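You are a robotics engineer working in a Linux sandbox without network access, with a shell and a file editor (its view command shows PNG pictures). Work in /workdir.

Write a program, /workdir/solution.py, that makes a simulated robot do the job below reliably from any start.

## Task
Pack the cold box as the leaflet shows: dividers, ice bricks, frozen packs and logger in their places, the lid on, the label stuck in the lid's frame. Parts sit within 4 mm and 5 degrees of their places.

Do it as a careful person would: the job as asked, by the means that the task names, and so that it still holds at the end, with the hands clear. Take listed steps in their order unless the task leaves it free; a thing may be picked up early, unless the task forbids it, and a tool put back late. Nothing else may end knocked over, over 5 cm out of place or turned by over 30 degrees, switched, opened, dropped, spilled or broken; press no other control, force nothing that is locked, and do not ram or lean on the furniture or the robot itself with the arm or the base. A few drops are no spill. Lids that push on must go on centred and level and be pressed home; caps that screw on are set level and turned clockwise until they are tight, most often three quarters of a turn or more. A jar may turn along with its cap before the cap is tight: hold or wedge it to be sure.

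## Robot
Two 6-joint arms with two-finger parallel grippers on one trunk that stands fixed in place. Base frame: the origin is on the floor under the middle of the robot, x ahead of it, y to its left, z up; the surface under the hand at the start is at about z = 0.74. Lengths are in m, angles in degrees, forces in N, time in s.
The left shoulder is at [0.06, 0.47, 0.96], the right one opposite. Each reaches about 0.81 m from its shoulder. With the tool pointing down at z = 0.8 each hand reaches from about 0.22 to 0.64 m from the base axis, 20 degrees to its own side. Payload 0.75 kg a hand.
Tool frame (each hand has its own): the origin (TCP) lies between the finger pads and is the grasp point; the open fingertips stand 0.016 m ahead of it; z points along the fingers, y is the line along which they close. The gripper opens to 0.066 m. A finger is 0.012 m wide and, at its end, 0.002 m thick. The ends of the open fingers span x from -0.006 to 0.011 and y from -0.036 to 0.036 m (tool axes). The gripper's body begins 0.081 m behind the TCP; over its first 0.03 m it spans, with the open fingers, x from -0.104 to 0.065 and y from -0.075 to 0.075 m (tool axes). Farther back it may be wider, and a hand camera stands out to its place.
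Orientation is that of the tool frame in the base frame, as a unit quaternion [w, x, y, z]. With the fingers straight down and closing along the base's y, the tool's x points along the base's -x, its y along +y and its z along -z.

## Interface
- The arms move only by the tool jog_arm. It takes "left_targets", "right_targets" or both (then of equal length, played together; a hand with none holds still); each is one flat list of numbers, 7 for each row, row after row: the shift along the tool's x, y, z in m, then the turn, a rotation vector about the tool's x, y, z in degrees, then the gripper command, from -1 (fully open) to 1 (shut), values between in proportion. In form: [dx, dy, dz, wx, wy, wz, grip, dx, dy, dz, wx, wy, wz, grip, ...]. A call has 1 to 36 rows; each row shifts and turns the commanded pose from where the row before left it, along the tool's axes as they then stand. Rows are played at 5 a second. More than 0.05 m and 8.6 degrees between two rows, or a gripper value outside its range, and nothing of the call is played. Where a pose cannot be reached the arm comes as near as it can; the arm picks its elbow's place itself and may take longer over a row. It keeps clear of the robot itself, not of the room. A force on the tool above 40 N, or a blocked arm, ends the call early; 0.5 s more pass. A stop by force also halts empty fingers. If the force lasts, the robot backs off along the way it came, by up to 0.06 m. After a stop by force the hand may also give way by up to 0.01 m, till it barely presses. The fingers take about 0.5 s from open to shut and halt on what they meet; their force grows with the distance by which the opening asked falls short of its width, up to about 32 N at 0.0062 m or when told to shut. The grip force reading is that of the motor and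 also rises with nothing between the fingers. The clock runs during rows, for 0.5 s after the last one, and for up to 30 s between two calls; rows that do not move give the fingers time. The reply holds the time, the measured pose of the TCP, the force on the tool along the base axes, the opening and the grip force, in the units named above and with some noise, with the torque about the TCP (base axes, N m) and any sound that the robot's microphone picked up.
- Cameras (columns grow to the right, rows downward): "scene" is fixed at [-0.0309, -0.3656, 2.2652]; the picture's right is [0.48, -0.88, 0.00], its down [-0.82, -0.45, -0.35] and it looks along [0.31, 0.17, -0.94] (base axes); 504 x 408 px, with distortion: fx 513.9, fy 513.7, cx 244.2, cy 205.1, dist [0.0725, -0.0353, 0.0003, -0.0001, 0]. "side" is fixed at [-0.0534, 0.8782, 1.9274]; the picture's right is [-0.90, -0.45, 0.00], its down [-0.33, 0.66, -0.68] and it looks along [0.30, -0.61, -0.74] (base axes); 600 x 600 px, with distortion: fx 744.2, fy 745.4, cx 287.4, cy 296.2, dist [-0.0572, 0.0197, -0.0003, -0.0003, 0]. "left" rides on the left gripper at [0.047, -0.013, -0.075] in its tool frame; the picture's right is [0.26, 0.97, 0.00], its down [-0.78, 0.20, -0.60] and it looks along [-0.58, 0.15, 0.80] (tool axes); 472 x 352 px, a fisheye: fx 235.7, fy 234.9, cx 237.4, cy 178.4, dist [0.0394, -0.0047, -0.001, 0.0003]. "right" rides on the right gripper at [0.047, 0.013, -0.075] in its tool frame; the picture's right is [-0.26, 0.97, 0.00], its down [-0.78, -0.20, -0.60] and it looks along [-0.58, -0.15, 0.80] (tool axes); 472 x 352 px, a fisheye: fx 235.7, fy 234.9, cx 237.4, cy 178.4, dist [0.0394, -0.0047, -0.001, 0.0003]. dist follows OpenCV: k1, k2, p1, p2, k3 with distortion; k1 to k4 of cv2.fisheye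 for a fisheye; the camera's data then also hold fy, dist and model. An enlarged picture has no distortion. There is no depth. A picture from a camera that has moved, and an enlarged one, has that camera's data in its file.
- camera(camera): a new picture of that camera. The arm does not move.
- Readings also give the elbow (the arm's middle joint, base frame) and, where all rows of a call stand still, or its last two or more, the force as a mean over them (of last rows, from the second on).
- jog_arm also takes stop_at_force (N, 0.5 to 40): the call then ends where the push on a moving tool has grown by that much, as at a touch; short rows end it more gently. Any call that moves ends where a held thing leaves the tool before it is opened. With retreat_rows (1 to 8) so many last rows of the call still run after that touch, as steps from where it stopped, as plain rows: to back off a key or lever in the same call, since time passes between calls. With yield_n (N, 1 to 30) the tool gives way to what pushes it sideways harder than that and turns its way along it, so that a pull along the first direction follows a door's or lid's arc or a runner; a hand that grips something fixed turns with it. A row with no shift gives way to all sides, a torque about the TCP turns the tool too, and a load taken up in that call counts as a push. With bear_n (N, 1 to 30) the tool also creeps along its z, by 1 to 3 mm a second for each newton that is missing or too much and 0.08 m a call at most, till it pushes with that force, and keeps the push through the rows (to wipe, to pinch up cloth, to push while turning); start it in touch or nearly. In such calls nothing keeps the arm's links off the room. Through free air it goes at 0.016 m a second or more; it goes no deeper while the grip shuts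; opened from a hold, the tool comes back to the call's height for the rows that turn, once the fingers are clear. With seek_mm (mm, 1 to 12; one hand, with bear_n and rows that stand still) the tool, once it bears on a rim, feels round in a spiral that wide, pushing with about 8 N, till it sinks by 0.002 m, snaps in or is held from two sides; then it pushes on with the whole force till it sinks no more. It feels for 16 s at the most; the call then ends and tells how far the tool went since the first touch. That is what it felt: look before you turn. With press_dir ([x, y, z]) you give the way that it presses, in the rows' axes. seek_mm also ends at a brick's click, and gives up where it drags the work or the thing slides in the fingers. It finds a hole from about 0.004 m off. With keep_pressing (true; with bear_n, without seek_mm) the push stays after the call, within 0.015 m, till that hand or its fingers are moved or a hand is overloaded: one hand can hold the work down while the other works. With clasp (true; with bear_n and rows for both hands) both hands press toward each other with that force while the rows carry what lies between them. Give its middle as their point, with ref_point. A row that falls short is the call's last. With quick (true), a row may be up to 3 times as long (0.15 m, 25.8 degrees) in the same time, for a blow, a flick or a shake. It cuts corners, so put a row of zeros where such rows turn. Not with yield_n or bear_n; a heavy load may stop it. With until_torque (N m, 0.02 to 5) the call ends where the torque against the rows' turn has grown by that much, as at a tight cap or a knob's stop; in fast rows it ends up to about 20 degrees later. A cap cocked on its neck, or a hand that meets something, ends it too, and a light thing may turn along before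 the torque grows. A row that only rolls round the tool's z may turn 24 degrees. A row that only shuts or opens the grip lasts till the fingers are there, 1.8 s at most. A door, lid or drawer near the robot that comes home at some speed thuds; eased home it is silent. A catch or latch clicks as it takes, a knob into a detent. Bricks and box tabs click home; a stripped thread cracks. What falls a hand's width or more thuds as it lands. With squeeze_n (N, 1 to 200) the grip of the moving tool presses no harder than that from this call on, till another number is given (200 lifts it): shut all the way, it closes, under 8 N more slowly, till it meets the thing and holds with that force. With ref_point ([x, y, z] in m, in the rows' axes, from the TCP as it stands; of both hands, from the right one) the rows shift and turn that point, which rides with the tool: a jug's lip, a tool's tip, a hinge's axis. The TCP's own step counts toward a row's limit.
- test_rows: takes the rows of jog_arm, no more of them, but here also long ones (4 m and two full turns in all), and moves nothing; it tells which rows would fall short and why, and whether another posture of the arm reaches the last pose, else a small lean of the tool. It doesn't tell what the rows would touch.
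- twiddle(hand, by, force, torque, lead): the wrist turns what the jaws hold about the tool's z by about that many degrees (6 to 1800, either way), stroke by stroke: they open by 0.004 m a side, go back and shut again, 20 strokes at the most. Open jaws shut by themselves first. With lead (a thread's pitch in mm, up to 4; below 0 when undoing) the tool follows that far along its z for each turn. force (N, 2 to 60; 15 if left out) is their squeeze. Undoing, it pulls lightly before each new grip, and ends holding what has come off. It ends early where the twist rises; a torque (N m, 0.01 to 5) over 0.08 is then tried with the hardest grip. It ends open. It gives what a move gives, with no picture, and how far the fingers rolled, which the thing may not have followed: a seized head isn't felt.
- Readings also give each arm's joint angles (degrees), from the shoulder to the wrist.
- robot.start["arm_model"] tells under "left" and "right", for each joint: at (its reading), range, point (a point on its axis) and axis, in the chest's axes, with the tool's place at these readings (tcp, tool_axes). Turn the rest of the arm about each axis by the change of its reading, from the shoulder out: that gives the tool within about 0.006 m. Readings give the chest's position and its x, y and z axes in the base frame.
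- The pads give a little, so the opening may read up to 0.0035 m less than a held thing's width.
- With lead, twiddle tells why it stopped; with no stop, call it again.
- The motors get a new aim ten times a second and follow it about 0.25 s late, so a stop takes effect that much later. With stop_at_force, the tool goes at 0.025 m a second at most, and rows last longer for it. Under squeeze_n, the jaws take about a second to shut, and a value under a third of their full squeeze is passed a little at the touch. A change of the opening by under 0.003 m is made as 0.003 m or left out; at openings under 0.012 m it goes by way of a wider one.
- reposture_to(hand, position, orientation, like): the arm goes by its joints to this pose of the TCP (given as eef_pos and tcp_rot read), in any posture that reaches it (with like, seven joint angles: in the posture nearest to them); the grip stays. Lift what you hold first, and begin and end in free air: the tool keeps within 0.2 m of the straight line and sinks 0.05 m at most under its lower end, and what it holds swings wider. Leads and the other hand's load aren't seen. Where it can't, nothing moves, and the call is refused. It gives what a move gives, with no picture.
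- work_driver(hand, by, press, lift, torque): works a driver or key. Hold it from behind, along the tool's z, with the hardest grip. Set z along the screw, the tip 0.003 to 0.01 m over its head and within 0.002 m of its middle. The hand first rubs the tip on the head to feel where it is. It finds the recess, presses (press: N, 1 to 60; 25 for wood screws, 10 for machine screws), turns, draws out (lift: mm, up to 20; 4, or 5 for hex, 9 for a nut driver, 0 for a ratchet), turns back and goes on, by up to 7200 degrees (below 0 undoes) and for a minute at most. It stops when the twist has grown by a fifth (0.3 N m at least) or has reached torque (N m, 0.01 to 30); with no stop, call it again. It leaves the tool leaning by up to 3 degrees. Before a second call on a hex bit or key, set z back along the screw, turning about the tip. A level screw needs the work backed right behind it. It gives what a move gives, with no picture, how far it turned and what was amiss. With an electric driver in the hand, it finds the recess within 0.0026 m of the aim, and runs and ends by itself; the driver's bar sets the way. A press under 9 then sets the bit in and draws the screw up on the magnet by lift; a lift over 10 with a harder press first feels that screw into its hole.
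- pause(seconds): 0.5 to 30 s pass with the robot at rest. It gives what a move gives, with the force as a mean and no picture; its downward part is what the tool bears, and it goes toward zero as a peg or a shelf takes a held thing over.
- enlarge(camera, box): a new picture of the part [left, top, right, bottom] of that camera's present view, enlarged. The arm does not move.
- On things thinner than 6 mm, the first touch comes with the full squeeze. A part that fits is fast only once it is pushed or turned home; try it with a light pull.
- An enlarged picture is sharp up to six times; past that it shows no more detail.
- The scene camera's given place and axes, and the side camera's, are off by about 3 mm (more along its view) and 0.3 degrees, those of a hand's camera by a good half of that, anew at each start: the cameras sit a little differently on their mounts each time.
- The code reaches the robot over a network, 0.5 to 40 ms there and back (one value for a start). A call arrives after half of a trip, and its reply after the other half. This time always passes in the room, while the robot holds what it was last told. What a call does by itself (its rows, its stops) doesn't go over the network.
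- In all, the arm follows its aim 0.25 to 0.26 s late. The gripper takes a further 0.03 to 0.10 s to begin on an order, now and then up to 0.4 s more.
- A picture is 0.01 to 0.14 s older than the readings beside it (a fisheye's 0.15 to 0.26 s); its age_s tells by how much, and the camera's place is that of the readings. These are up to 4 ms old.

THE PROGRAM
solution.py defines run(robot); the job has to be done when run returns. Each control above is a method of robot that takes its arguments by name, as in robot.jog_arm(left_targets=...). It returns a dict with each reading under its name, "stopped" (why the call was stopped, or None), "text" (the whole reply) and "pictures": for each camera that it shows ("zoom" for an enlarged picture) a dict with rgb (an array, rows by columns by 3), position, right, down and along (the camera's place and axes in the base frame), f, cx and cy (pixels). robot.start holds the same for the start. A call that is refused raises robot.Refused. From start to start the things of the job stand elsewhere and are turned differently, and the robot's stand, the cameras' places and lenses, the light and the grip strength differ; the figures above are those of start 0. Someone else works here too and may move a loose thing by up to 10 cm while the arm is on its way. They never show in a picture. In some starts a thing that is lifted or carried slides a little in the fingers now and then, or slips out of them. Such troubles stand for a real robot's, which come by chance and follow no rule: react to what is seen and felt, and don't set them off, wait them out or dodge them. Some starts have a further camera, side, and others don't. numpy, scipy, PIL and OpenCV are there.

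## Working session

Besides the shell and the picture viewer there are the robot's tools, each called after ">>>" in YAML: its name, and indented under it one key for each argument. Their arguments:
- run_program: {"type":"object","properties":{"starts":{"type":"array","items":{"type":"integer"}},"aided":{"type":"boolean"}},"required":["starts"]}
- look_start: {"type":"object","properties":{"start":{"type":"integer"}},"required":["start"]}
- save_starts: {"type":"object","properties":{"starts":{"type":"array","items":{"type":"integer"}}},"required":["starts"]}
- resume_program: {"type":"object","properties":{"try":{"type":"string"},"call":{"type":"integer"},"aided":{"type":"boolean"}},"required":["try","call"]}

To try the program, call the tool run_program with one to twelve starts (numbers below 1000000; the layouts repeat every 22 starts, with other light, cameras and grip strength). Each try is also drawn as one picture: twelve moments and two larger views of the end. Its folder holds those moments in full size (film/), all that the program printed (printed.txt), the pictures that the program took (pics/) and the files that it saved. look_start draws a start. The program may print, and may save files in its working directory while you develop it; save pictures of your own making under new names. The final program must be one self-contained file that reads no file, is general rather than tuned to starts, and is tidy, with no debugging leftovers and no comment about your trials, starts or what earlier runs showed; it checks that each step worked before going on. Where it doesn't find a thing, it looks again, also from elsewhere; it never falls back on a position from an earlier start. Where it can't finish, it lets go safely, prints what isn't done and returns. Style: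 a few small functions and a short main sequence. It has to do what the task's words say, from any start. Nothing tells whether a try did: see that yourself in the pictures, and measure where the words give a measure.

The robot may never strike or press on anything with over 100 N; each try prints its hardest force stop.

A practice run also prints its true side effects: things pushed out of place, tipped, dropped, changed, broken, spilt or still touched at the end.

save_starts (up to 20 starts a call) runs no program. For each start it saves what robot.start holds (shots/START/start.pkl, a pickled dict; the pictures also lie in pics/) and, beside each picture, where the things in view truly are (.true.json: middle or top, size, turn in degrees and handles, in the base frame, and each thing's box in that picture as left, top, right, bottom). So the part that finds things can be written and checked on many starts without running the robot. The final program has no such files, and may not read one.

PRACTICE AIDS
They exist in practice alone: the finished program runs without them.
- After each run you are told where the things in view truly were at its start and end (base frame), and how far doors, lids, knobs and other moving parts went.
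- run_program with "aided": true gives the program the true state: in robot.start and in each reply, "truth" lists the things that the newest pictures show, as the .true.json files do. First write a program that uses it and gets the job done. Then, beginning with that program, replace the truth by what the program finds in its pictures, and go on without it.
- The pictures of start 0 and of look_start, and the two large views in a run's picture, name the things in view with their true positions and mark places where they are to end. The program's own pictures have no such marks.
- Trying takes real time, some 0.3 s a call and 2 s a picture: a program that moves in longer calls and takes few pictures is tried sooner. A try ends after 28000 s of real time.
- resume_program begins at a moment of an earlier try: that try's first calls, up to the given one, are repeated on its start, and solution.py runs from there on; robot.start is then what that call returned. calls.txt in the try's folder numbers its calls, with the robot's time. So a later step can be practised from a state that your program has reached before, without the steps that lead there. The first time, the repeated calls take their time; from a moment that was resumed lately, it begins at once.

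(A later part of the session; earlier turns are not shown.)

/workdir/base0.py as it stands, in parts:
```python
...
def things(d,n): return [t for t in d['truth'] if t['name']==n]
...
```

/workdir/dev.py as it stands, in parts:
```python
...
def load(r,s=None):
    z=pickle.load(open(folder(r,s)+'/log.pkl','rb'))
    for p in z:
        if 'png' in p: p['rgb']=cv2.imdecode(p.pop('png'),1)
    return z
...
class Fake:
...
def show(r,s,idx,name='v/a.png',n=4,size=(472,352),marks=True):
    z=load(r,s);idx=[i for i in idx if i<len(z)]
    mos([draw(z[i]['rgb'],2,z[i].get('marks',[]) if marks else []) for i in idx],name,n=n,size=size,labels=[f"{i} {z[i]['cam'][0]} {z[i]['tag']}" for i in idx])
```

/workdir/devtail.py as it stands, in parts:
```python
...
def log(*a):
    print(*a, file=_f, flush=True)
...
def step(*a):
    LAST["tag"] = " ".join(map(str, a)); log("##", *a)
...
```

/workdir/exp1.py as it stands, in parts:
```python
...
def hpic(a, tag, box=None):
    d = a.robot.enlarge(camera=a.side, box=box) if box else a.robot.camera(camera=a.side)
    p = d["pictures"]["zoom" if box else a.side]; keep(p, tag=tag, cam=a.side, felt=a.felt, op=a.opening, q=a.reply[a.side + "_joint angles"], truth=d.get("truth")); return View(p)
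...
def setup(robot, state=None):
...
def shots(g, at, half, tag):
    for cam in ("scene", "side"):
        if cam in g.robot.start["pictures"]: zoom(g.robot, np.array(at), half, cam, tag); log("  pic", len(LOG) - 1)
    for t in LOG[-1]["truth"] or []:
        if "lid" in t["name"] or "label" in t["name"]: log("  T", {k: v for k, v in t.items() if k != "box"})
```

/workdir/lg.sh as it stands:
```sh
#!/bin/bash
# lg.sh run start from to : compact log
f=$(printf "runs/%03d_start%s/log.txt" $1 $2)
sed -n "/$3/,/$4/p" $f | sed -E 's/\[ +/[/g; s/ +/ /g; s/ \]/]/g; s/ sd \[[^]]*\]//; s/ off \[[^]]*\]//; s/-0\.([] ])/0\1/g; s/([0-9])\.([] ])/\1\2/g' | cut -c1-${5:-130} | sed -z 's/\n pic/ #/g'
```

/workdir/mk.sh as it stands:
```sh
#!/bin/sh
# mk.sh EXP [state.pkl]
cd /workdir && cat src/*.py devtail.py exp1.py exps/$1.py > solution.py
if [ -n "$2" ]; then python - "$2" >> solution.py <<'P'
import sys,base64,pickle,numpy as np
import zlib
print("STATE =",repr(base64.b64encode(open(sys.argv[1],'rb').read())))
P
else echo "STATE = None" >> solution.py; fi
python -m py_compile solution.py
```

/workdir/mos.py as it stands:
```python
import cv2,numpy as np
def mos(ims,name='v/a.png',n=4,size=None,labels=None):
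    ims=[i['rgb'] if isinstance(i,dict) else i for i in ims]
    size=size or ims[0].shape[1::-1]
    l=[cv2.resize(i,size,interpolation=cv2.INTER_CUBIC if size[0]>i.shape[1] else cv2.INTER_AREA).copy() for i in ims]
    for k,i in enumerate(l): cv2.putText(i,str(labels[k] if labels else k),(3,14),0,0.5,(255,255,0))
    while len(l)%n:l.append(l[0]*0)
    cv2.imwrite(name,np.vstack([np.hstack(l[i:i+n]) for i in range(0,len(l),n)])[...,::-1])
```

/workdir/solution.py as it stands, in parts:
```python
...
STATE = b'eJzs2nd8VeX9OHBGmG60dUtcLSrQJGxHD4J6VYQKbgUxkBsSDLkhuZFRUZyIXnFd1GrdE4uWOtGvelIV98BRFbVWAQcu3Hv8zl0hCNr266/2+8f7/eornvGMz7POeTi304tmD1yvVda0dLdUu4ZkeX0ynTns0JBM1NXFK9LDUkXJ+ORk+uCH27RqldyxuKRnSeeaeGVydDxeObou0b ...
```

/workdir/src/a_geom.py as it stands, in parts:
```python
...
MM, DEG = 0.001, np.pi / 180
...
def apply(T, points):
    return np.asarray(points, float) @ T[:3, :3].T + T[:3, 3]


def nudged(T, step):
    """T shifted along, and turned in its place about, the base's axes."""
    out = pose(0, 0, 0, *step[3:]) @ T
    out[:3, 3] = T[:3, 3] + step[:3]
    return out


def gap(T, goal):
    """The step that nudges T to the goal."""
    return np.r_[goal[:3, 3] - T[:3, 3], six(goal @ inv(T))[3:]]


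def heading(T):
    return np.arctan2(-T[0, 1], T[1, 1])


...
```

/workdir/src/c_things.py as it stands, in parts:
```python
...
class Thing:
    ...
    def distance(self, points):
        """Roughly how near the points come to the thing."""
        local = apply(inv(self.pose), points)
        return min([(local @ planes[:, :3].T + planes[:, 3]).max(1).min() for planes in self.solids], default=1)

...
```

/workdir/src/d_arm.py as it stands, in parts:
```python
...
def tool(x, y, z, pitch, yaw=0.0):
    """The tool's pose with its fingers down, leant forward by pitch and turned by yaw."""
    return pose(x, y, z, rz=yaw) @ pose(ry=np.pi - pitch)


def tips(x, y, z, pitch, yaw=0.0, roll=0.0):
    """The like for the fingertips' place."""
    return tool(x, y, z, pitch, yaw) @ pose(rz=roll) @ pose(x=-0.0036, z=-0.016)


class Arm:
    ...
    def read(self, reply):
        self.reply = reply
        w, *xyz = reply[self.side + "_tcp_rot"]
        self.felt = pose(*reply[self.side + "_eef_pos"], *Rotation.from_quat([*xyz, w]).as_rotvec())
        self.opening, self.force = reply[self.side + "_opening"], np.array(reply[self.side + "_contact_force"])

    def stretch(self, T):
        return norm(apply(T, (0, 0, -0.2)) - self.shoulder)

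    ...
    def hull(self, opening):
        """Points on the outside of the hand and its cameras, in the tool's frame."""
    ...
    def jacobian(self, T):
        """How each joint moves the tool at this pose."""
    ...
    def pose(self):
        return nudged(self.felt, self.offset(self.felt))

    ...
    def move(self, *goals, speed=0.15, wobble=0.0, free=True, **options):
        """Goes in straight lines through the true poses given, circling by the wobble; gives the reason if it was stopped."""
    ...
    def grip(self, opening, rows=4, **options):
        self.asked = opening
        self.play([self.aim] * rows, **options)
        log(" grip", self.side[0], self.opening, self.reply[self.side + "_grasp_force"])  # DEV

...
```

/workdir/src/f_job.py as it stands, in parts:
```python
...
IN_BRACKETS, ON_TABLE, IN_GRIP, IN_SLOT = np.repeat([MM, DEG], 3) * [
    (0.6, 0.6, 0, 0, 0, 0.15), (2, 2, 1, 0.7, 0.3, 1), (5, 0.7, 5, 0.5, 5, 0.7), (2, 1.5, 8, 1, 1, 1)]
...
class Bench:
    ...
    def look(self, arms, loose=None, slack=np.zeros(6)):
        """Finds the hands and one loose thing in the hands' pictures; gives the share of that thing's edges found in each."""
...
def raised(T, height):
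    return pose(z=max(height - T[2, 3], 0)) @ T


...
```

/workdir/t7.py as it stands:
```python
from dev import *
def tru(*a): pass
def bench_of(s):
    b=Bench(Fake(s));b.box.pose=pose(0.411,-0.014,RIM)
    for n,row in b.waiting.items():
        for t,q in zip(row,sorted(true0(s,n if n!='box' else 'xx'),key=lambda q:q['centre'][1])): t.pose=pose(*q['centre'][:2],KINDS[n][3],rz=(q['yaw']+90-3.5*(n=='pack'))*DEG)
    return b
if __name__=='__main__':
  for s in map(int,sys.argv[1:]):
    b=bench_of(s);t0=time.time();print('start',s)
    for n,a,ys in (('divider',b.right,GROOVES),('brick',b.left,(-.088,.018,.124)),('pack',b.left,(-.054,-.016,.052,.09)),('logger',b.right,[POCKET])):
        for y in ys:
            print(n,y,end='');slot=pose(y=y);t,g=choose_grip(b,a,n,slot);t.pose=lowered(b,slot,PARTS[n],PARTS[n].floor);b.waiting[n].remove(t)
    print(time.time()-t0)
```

View /workdir/v/a.png

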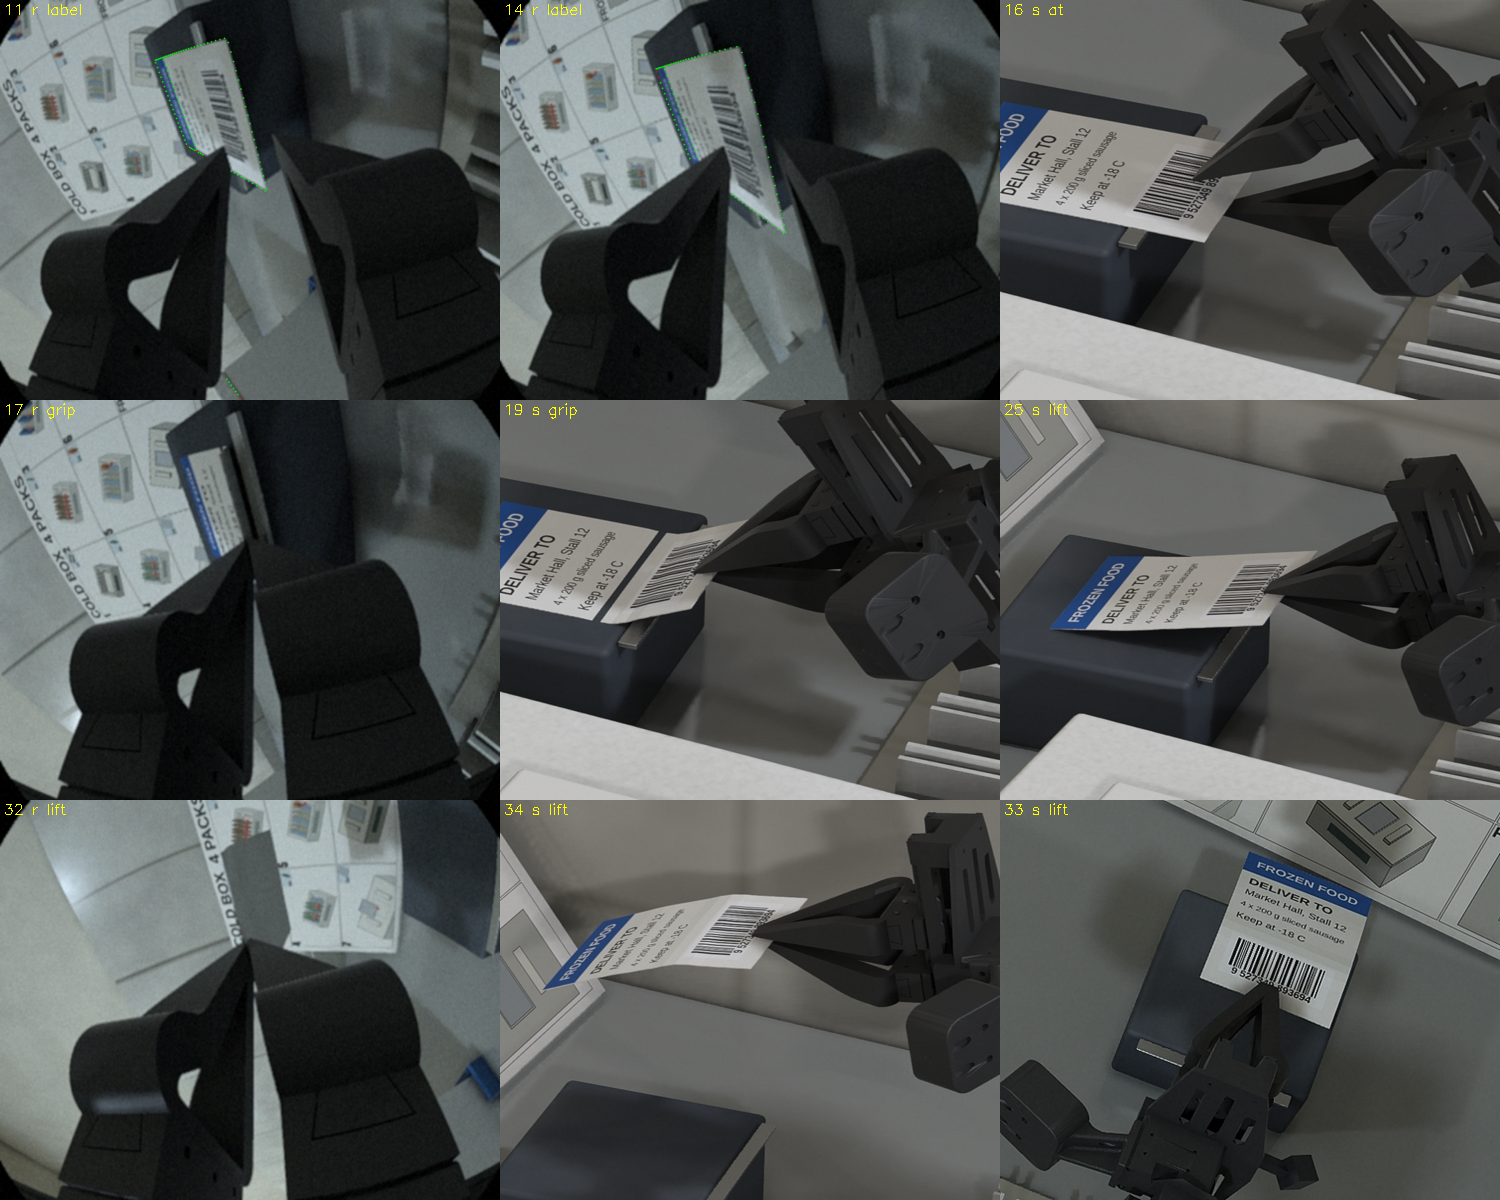

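```bash
cd /workdir && cat > exps/lab3.py <<'E'
def flat(x, z, phi): return tips(x, 0, z, (90 - phi) * DEG, 0, -np.pi / 2)
def main(robot):
    g = setup(robot, STATE); L, R = g.left, g.right
    lid = g.things[1]; lab = g.things[-1]; g.things.remove(lab)
    step("lay"); at = (0.40, -0.014, 0.94)
    L.asked = 0
    R.move(raised(R.pose, 1.05), lid.pose @ flat(-0.02, 0.10, 20)); log(R.reply["right_joint angles"])
    L.move(lid.pose @ tips(0.03, 0.08, 0.07, 25 * DEG, -90 * DEG)); g.look([L, R], lid, IN_SLOT / 2); shots(g, at, 0.1, "hover")
    for a, phi in ((45, 20), (38, 20), (32, 22), (24, 25), (16, 28), (8, 30), (3, 30)):
        R.move(lid.pose @ flat(0.057 - 0.099 * np.cos(a * DEG), 0.099 * np.sin(a * DEG), phi), speed=0.03, free=a > 40); hpic(L, f"a{a}"); shots(g, at, 0.1, f"a{a}")
    L.move(lid.pose @ tips(0.02, 0, 0.04, 25 * DEG, -90 * DEG), lid.pose @ tips(0.02, 0, 0.015, 25 * DEG, -90 * DEG), speed=0.06); hpic(L, "over")
    L.move(lid.pose @ tips(0.02, 0, -0.008, 25 * DEG, -90 * DEG), speed=0.02, free=False); hpic(L, "press"); shots(g, at, 0.1, "press")
    R.grip(0.004); hpic(L, "open"); shots(g, at, 0.1, "open")
    R.move(lid.pose @ flat(-0.075, 0.012, 30), speed=0.015, free=False); hpic(L, "out"); shots(g, at, 0.1, "out")
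    R.move(lid.pose @ flat(-0.15, 0.08, 30)); hpic(L, "away"); shots(g, at, 0.1, "away")
    for x in (0, -0.028, -0.047, 0.047):
        L.move(pose(z=0.012) @ L.pose, lid.pose @ tips(x, 0, 0.012, 25 * DEG, -90 * DEG), speed=0.05); shots(g, at, 0.1, "up")
        L.move(lid.pose @ tips(x, 0, -0.012, 25 * DEG, -90 * DEG), speed=0.02, free=False)
    L.move(raised(L.pose, 1.05)); shots(g, at, 0.1, "end"); hpic(L, "end")
E
./mk.sh lab3 runs/016_start0/s3.pkl; tail -1 runs/016_start0/calls.txt | cut -c1-100; grep -n " 823.4" runs/016_start0/calls.txt
```

```text
394 848.8 s enlarge
357:357 823.4 s jog_arm
358:358 823.4 s camera
```

>>> resume_program:
  try: "016_start0"
  call: 394
  aided: true

```text
start 0: the program ran to its end; ended at 902 s after 72 calls; force stops 0; side effects: none; picture: runs/017_start0/film.png
truly, at the start (base frame, m): card divider middle [0.36, -0.284, 0.799], turned -84.0 degrees; card divider middle [0.364, -0.324, 0.799], turned -84.0 degrees; card divider middle [0.368, -0.364, 0.799], turned -84.0 degrees; card divider middle [0.373, -0.403, 0.799], turned -84.0 degrees; card divider middle [0.377, -0.443, 0.799], turned -84.0 degrees; card divider middle [0.381, -0.483, 0.799], turned -84.0 degrees; ice brick middle [0.571, 0.321, 0.805], turned -86.0 degrees; ice brick middle [0.575, 0.263, 0.805], turned -86.0 degrees; ice brick middle [0.579, 0.205, 0.805], turned -86.0 degrees; frozen portion pack middle [0.345, 0.434, 0.808], turned -69.0 degrees; frozen portion pack middle [0.364, 0.373, 0.808], turned -69.0 degrees; frozen portion pack middle [0.383, 0.311, 0.808], turned -69.0 degrees; frozen portion pack middle [0.402, 0.25, 0.808], turned -69.0 degrees; temperature logger middle [0.597, -0.278, 0.782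], turned -83.0 degrees; cold box lid middle [0.655, -0.019, 0.765], turned -86.0 degrees; shipping label middle [0.566, -0.388, 0.815], turned -84.0 degrees
truly, at the end (base frame, m): card divider middle [0.41, 0.057, 0.818], turned -90.0 degrees; card divider middle [0.41, 0.019, 0.818], turned -90.0 degrees; card divider middle [0.41, -0.087, 0.818], turned -90.0 degrees; card divider middle [0.411, -0.049, 0.818], turned -90.0 degrees; ice brick middle [0.413, -0.102, 0.824], turned -91.0 degrees; ice brick middle [0.411, 0.11, 0.824], turned -90.0 degrees; ice brick middle [0.409, 0.003, 0.824], turned -90.0 degrees; frozen portion pack middle [0.412, 0.078, 0.827], turned -86.0 degrees; frozen portion pack middle [0.412, 0.039, 0.827], turned -87.0 degrees; frozen portion pack middle [0.413, -0.03, 0.827], turned -87.0 degrees; frozen portion pack middle [0.411, -0.067, 0.827], turned -87.0 degrees; temperature logger middle [0.41, -0.134, 0.845], turned -92.0 degrees; cold box lid middle [0.411, -0.016, 0.92], turned -90.0 degrees; shipping label middle [0.418, -0.017, 0.925], turned -91.0 degrees; cold box middle [0.411, -0.015, 0.823], turned -90.0 degrees; brick rack middle [0.575, 0.263, 0.76], turned -86.0 degrees
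```

```bash
cd /workdir && ./lg.sh 17 0 "## lay" "zzz" 170 | grep -v "cold box lid" | sed -E "s/'name': 'shipping label', //; s/'size': \[[^]]*\], //; s/'(centre|yaw|tilt|foot_top_z)'://g" | cut -c1-120; python -c "
from dev import *
z=load(17,0);print([(i,p['cam'][:2],p['tag']) for i,p in enumerate(z) if p['cam']=='side'])"
```

```text
## lay
 mv r 853.8 [0.368 -0.015 1.02] miss [-0.9 -1 -8.3 -1.3 -0.3 -0.1] F [-3 -12.2 -0.9] 0.0
[74.5, 28.0, 0.0, 83.6, -73.5, 68.5, 17.4]
 mv l 856.4 [0.434 0.067 1.009] miss [0.2 0.6 -0.3 0.3 0 0] F [-9.6 8.3 -3.3] 0.0
 see l 0.83 [0.6 0.2 4.2 -0.3 0.3 -0.2] box [404.4 -17.5 0.1] li0.83/182 # 0
 see r 0.99 [1.4 0.3 3.6 -0.2 0 -0.1] box [404.3 -17.5 0.1] li0.99/196 # 1
 loc l [-0.6 -0.6 -1 0.1 -0.3 0.1]
 loc r [-1.3 -0.3 0.3 0 0.5 -0.1]
 TRUE [0.411, -0.015, 0.92] -90.0 0 [0.895, 0.945] est-true [1.5 1.3 3.6] rot [-0.2 0 -0.1] # 2 # 3
 T { [0.427, -0.018, 0.986],  -91.0,  35,  [0.955, 1.016]}
 mv r 858.6 [0.378 -0.013 1] miss [0.2 0.4 -2.2 -0.6 0 0.4] F [-0.7 0.6 3.1] 0.0 # 5 # 6
 T { [0.438, -0.016, 0.966],  -91.0,  35,  [0.936, 0.996]}
 mv r 860.1 [0.37 -0.015 0.993] miss [0.7 -1.5 0.2 -0.2 0.1 -0.1] F [1.8 1.6 3.2] 0.0 # 8 # 9
 T { [0.43, -0.018, 0.959],  -91.0,  35,  [0.929, 0.989]}
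 mv r 861.6 [0.364 -0.014 0.985] miss [0.4 -0.9 -0.5 -0.2 -0.2 0.1] F [-0.2 -4.4 1.4] 0.0 # 11 # 12
 T { [0.426, -0.017, 0.952],  -91.0,  31,  [0.925, 0.98]}
 mv r 863.1 [0.359 -0.015 0.975] miss [1.5 -1.2 1.2 0.3 -0.2 -0.3] F [-2.2 -5.8 0.9] 0.0 # 14 # 15
 T { [0.423, -0.018, 0.948],  -91.0,  24,  [0.925, 0.97]}
 mv r 864.8 [0.355 -0.013 0.962] miss [1.2 0.6 0.6 0.3 -0.2 0.2] F [0.1 3 1.6] 0.0 # 17 # 18
 T { [0.42, -0.015, 0.941],  -91.0,  16,  [0.925, 0.957]}
 mv r 866.5 [0.352 -0.013 0.948] miss [1.2 0.2 0.2 -0.2 -0.6 0] F [0.4 -0.9 3.8] 0.0 # 20 # 21
 T { [0.418, -0.016, 0.934],  -91.0,  1,  [0.925, 0.944]}
 mv r 867.7 [0.352 -0.013 0.947] miss [2.1 0.2 7.7 0.2 -1.1 -0.1] F [-0.9 1.9 8.6] 0.0 # 23 # 24
 T { [0.418, -0.016, 0.933],  -91.0,  0,  [0.924, 0.942]}
 mv l 871.2 [0.429 -0.012 0.956] miss [3.1 1.5 -1.4 0.2 -0.1 0.4] F [6.7 -5.6 2.5] 0.0
 mv l 873.6 [0.43 -0.014 0.944] miss [3.9 -0.5 9.8 -0.6 -0.6 0.3] F [5.8 -4.4 12.6] 0.0 # 27 # 28
 T { [0.418, -0.016, 0.933],  -91.0,  0,  [0.924, 0.942]}
 grip r 0.004 0.1 # 30 # 31
 T { [0.417, -0.016, 0.928],  -91.0,  0,  [0.924, 0.932]}
 mv r 879.0 [0.319 -0.015 0.945] miss [1.6 -1.4 -1.8 -0.5 -0.5 0.3] F [3.3 13.1 -3.5] 0.0043 # 33 # 34
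 T { [0.417, -0.016, 0.925],  -91.0,  0,  [0.924, 0.925]}
 mv r 880.9 [0.241 -0.014 1.013] miss [-0.5 -1.2 -2 -0.4 -0.7 0.1] F [0.1 -0.3 -5.3] 0.0043 # 36 # 37
 T { [0.417, -0.016, 0.925],  -91.0,  0,  [0.924, 0.925]}
 mv l 883.0 [0.407 -0.013 0.951] miss [1.5 0.4 -3.4 0.3 0.1 -0.1] F [12.7 -14 0.4] 0.0 # 38 # 39
 T { [0.417, -0.016, 0.925],  -91.0,  0,  [0.925, 0.926]}
 mv l 885.2 [0.409 -0.014 0.945] miss [2.9 -0.8 14.3 -1.1 -0.8 0.1] F [2.3 -1.5 13.5] 0.0
 mv l 887.4 [0.379 -0.013 0.953] miss [1.1 0.9 -1.5 0.2 0 0] F [11.4 -13 -0.7] 0.0 # 40 # 41
 T { [0.417, -0.016, 0.925],  -91.0,  0,  [0.925, 0.926]}
 mv l 889.8 [0.38 -0.015 0.945] miss [2.5 -1.6 14.2 -1.1 -0.7 0.1] F [3.1 0.1 13.8] 0.0
 mv l 891.6 [0.359 -0.014 0.954] miss [0.2 -0.2 -0.4 0.2 -0.1 0.2] F [8.1 -9.5 -2.2] 0.0 # 42 # 43
 T { [0.417, -0.017, 0.925],  -91.0,  0,  [0.925, 0.926]}
 mv l 894.0 [0.36 -0.016 0.944] miss [0.8 -2.2 13.9 -1.1 -0.6 -0.2] F [1.4 0.5 14.1] 0.0
 mv l 897.8 [0.451 -0.016 0.955] miss [-1.5 -2.1 0.9 0.2 0.1 -0.8] F [-15.2 13.7 -3.9] 0.0 # 44 # 45
 T { [0.417, -0.017, 0.925],  -91.0,  0,  [0.925, 0.926]}
 mv l 900.4 [0.453 -0.016 0.945] miss [-0.2 -2.8 14 -1.5 -0.5 -0.1] F [10.5 -9.6 10] 0.0
 mv l 902.2 [0.441 -0.005 1.047] miss [-12.1 11.3 -3.4 0.5 0.5 0.1] F [0.5 -0.3 -4.2] 0.0 # 46 # 47
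 T { [0.418, -0.017, 0.925],  -91.0,  0,  [0.925, 0.926]}
[(3, 'si', 'hover'), (6, 'si', 'a45'), (9, 'si', 'a38'), (12, 'si', 'a32'), (15, 'si', 'a24'), (18, 'si', 'a16'), (21, 'si', 'a8'), (24, 'si', 'a3'), (28, 'si', 'press'), (31, 'si', 'open'), (34, 'si', 'out'), (37, 'si', 'away'), (39, 'si', 'up'), (41, 'si', 'up'), (43, 'si', 'up'), (45, 'si', 'up'), (47, 'si', 'end')]
```

```bash
cd /workdir && python -c "
from dev import *
show(17,0,[0,7,8,9,21,31,36,46,47],n=3,size=(480,380))"
```

```text
(no output)
```

View /workdir/v/a.png

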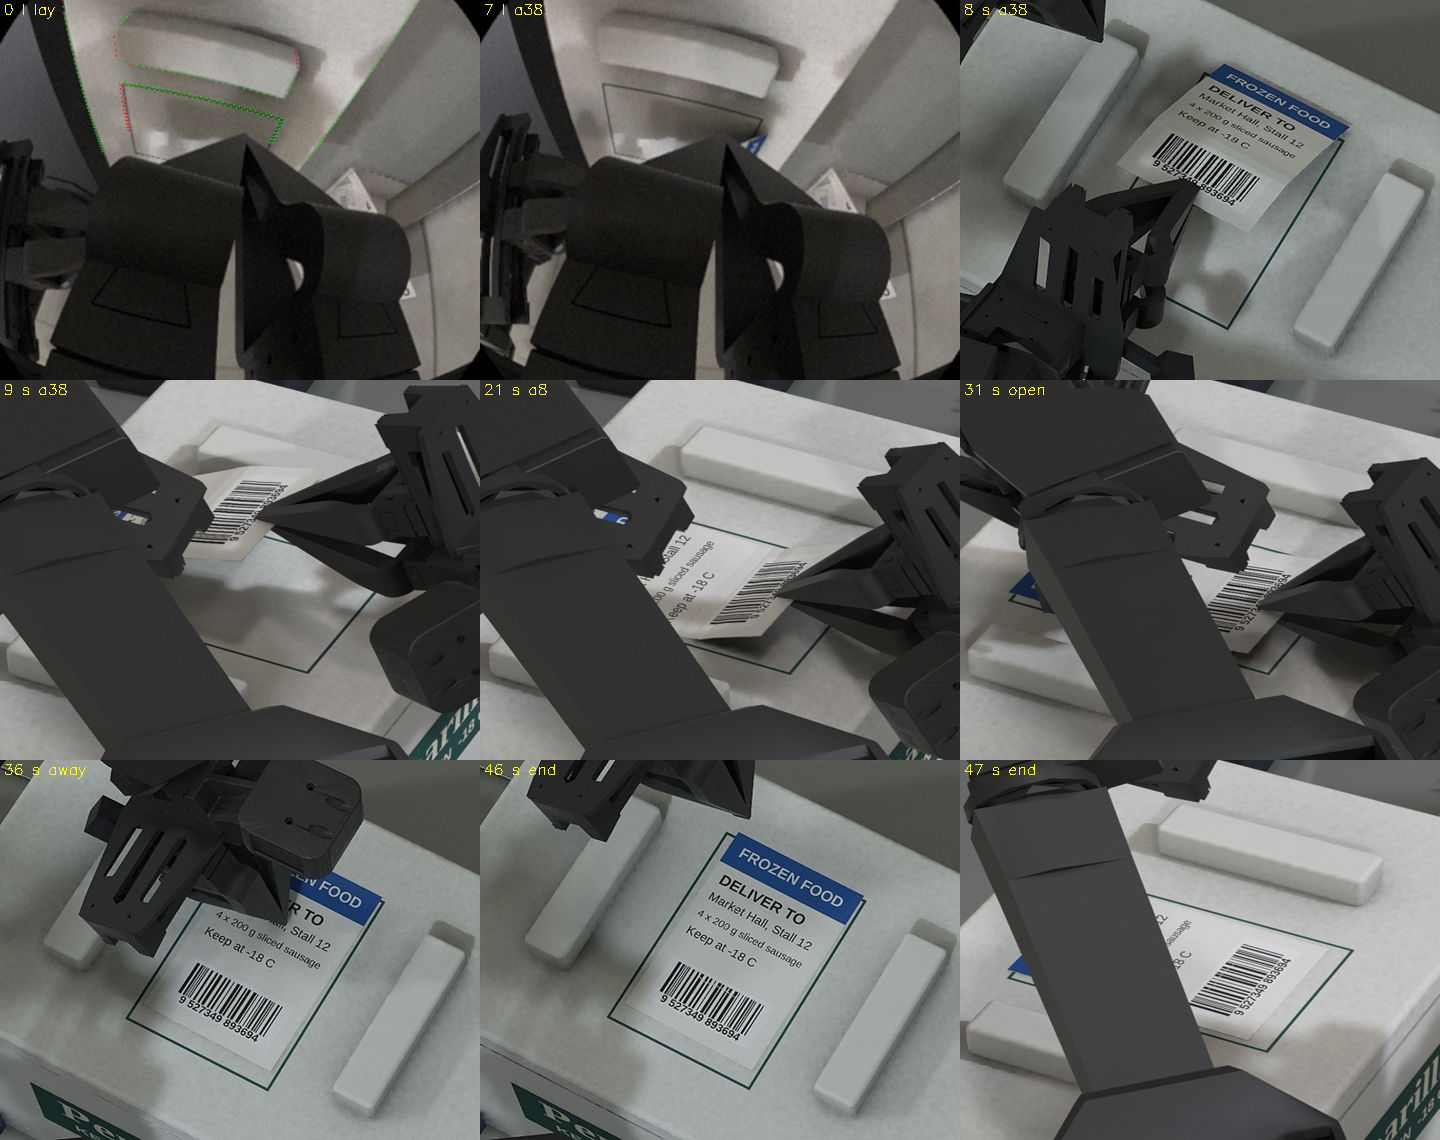

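```bash
cd /workdir && cat > t10.py <<'E'
from t7 import *
m=Fake(0).start['arm_model']['right']
for k in m: print(k,np.round(m[k],3).tolist())
def wrist(arm,T,branch):
    J=arm.jacobian(T);h=J[3:,1];f=J[3:,3];d=np.cross(h,f);z=T[:3,2]
    j4=np.arctan2(branch*z@h,branch*z@d);j5=branch*np.arccos(z@f);ax=branch*J[3:,4]
    j6=np.arctan2(np.cross(ax,T[:3,1])@z,ax@T[:3,1])
    return np.round(np.array([j4,j5,j6])/DEG).astype(int)
def flat(x, z, phi, r=-1): return tips(x, 0, z, (90 - phi) * DEG, 0, r*np.pi / 2)
for s in range(22):
    b=bench_of(s);R=b.right;lab=b.things[-1];b.things=[b.box]
    if s==0: print('check',wrist(R,lab.pose@flat(-.08,.05,45),1),wrist(R,pose(.411,-.014,.925)@flat(-.02,.1,20),1), 'lid',wrist(R,pose(.411,-.014,.925)@flat(-.02,.1,20),-1),wrist(R,pose(.411,-.014,.925)@flat(-.045,.008,30),-1),wrist(R,pose(.411,-.014,.925)@flat(-.15,.08,30),-1))
    T=lab.pose@flat(-.043,0,28);P=lab.pose@flat(-.075,.03,28);H=apply(T,R.hull(.02));H2=apply(P,R.hull(.02))
    print(s,np.round(lab.pose[:2,3],3),round(heading(lab.pose)/DEG),'room',round(min(b.box.distance(H),b.box.distance(H2)),3),'ymin',round(H2[:,1].min(),3),'str',round(R.stretch(P),2),wrist(R,T,-1),wrist(R,raised(T,1.03),-1))
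E
python t10.py
```

```text
at [59.76, 7.94, 0.0, 77.22, 0.08, 96.08, 59.4]
range [[-175.0, 175.0], [-104.0, 70.0], [0.0, 0.0], [2.0, 178.0], [-175.0, 175.0], [-105.0, 126.0], [-175.0, 175.0]]
point [[0.06, -0.47, -0.048], [0.06, -0.47, 0.0], [0.06, -0.47, 0.0], [0.111, -0.383, 0.289], [0.211, -0.211, 0.306], [0.261, -0.125, 0.314], [0.26, -0.127, 0.21]]
axis [[0.0, 0.0, 1.0], [-0.864, 0.504, 0.0], [0.0, 0.0, 0.0], [-0.864, 0.504, 0.0], [0.502, 0.861, 0.084], [-0.864, 0.503, 0.001], [-0.012, -0.018, -1.0]]Traceback (most recent call last):
  File "/workdir/t10.py", line 3, in <module>
    for k in m: print(k,np.round(m[k],3).tolist())
                        ~~~~~~~~^^^^^^^^
    return _wrapfunc(a, 'round', decimals=decimals, out=out)
    return _wrapit(obj, method, *args, **kwds)
    result = getattr(arr, method)(*args, **kwds)
numpy._core._exceptions._UFuncOutputCastingError: Cannot cast ufunc 'multiply' output from dtype('float64') to dtype('bool') with casting rule 'same_kind'
```

```bash
cd /workdir && sed -i '/^for k in m/d' t10.py && python t10.py
```

```text
check [-142    8   57] [-75  70  14] lid [ 105  -70 -166] [ 112  -65 -161] [ 118  -79 -164]
0 [ 0.566 -0.388] 6 room 0.121 ymin -0.471 str 0.25 [  8 -44 -93] [  90   -6 -177]
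1 [ 0.595 -0.41 ] 1 room 0.131 ymin -0.477 str 0.28 [ 14 -41 -96] [  94   -9 -179]
2 [ 0.585 -0.422] -13 room 0.101 ymin -0.448 str 0.29 [  43  -44 -108] [  99  -28 -173]
3 [ 0.563 -0.373] 1 room 0.094 ymin -0.44 str 0.26 [ 24 -44 -99] [  94  -17 -175]
4 [ 0.59  -0.413] -23 room 0.067 ymin -0.408 str 0.33 [  66  -47 -119] [ 104  -43 -171]
5 [ 0.565 -0.451] -11 room 0.136 ymin -0.483 str 0.26 [  31  -46 -101] [  96  -22 -174]
6 [ 0.615 -0.375] 13 room 0.127 ymin -0.478 str 0.3 [ -7 -37 -87] [-105   -5   13]
7 [ 0.586 -0.361] -8 room 0.055 ymin -0.402 str 0.3 [  47  -43 -110] [ 100  -30 -174]
8 [ 0.586 -0.419] -6 room 0.119 ymin -0.466 str 0.28 [  28  -42 -101] [  96  -19 -176]
9 [ 0.554 -0.413] -35 room 0.044 ymin -0.377 str 0.35 [  85  -55 -123] [ 109  -60 -166]
10 [ 0.594 -0.379] -31 room 0.016 ymin -0.349 str 0.39 [  86  -52 -130] [ 109  -57 -170]
11 [ 0.584 -0.407] 14 room 0.162 ymin -0.512 str 0.27 [-16 -42 -84] [-93 -11  -2]
12 [ 0.56  -0.428] 1 room 0.149 ymin -0.495 str 0.24 [ 10 -46 -93] [  90   -7 -176]
13 [ 0.611 -0.358] 9 room 0.099 ymin -0.449 str 0.3 [  7 -37 -93] [105  -4 167]
14 [ 0.561 -0.426] 19 room 0.194 ymin -0.544 str 0.25 [-31 -46 -80] [-95 -22  -6]
15 [ 0.578 -0.376] -6 room 0.076 ymin -0.423 str 0.28 [  39  -43 -106] [  98  -26 -174]
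16 [ 0.548 -0.395] 3 room 0.121 ymin -0.469 str 0.23 [ 14 -47 -94] [  91  -10 -176]
17 [ 0.612 -0.392] 3 room 0.118 ymin -0.466 str 0.29 [ 13 -38 -96] [ 99  -8 176]
18 [ 0.549 -0.344] -10 room 0.032 ymin -0.379 str 0.29 [  55  -47 -111] [ 101  -38 -170]
19 [ 0.572 -0.371] 7 room 0.107 ymin -0.456 str 0.26 [ 10 -43 -94] [  91   -7 -178]
20 [ 0.606 -0.446] 35 room 0.262 ymin -0.629 str 0.35 [-71 -47 -57] [-106  -46   -9]
21 [ 0.599 -0.43 ] 6 room 0.163 ymin -0.513 str 0.28 [ -3 -40 -89] [-100   -2    9]
```

```bash
cd /workdir && cat > t11.py <<'E'
exec(open('t10.py').read().split('def flat')[0])
def flat(x,z,phi,sw): return pose(x,0,z,ry=phi*DEG)@tips(0,0,0,np.pi/2,sw*DEG,-np.pi/2)
b=bench_of(0);R=b.right;Ld=pose(.411,-.014,.925)
for sw in (-20,-10,0,10,25):
    print(sw,[wrist(R,Ld@flat(x,z,p,sw),-1).tolist() for x,z,p in ((-.03,.11,0),(-.03,.09,10),(-.03,.07,20),(-.04,.03,22),(-.046,.008,30),(-.1,.03,30))],round(R.stretch(Ld@flat(-.046,.008,30,sw)),2))
for s in (0,9,10,14,20,21):
    b=bench_of(s);R=b.right;lab=b.things[-1];sw=np.clip(10-heading(lab.pose)/DEG,-15,25)
    A,B=raised(lab.pose@flat(-.03,0,0,sw),1.04),Ld@flat(-.03,.11,0,sw)
    H=apply(lab.pose@flat(-.075,.02,28,sw),R.hull(.02))
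    print(s,round(sw),round(H[:,1].min(),3),round(b.box.distance(H),3),[wrist(R,nudged(A,gap(A,B)*k),-1).tolist() for k in (0,.25,.5,.75,1)])
print('post',wrist(R,b.box.pose @ tool(0, -0.27, 0.17, 50 * DEG, 90 * DEG),1))
E
python t11.py; python -c "
from dev import *
from PIL import Image
mos([np.array(Image.open(f'shots/{s}/pics/000_scene.png').convert('RGB')) for s in (20,14,10)],'v/a.png',n=3,size=(504,408),labels=['20','14','10'])"
```

```text
-20 [[92, -97, -163], [101, -95, -168], [110, -93, -173], [112, -91, -169], [119, -90, -172], [121, -95, -170]] 0.55
-10 [[89, -88, -156], [98, -84, -161], [108, -81, -167], [109, -80, -162], [117, -77, -167], [119, -83, -165]] 0.52
0 [[84, -79, -150], [93, -74, -155], [103, -69, -161], [104, -68, -156], [112, -65, -161], [115, -71, -160]] 0.48
10 [[76, -70, -144], [86, -64, -148], [96, -58, -155], [96, -57, -149], [104, -53, -154], [108, -59, -154]] 0.45
25 [[59, -58, -132], [68, -50, -135], [79, -42, -140], [75, -43, -132], [83, -37, -136], [91, -43, -140]] 0.4
0 4 -0.477 0.134 [[0, -47, -90], [32, -52, -111], [56, -61, -125], [71, -69, -136], [81, -75, -147]]
9 25 -0.42 0.074 [[43, -55, -118], [50, -59, -122], [55, -61, -125], [58, -60, -128], [59, -58, -132]]
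10 25 -0.397 0.051 [[40, -51, -118], [46, -55, -121], [52, -58, -124], [56, -59, -128], [59, -58, -132]]
14 -9 -0.531 0.184 [[-13, -48, -81], [31, -52, -110], [62, -65, -128], [79, -77, -141], [89, -87, -155]]
20 -15 -0.583 0.242 [[-41, -52, -61], [8, -47, -96], [55, -60, -125], [80, -77, -141], [91, -92, -159]]
21 4 -0.519 0.176 [[-13, -46, -81], [21, -49, -104], [51, -58, -123], [69, -68, -135], [81, -75, -147]]
post [ 51  79 -95]
```

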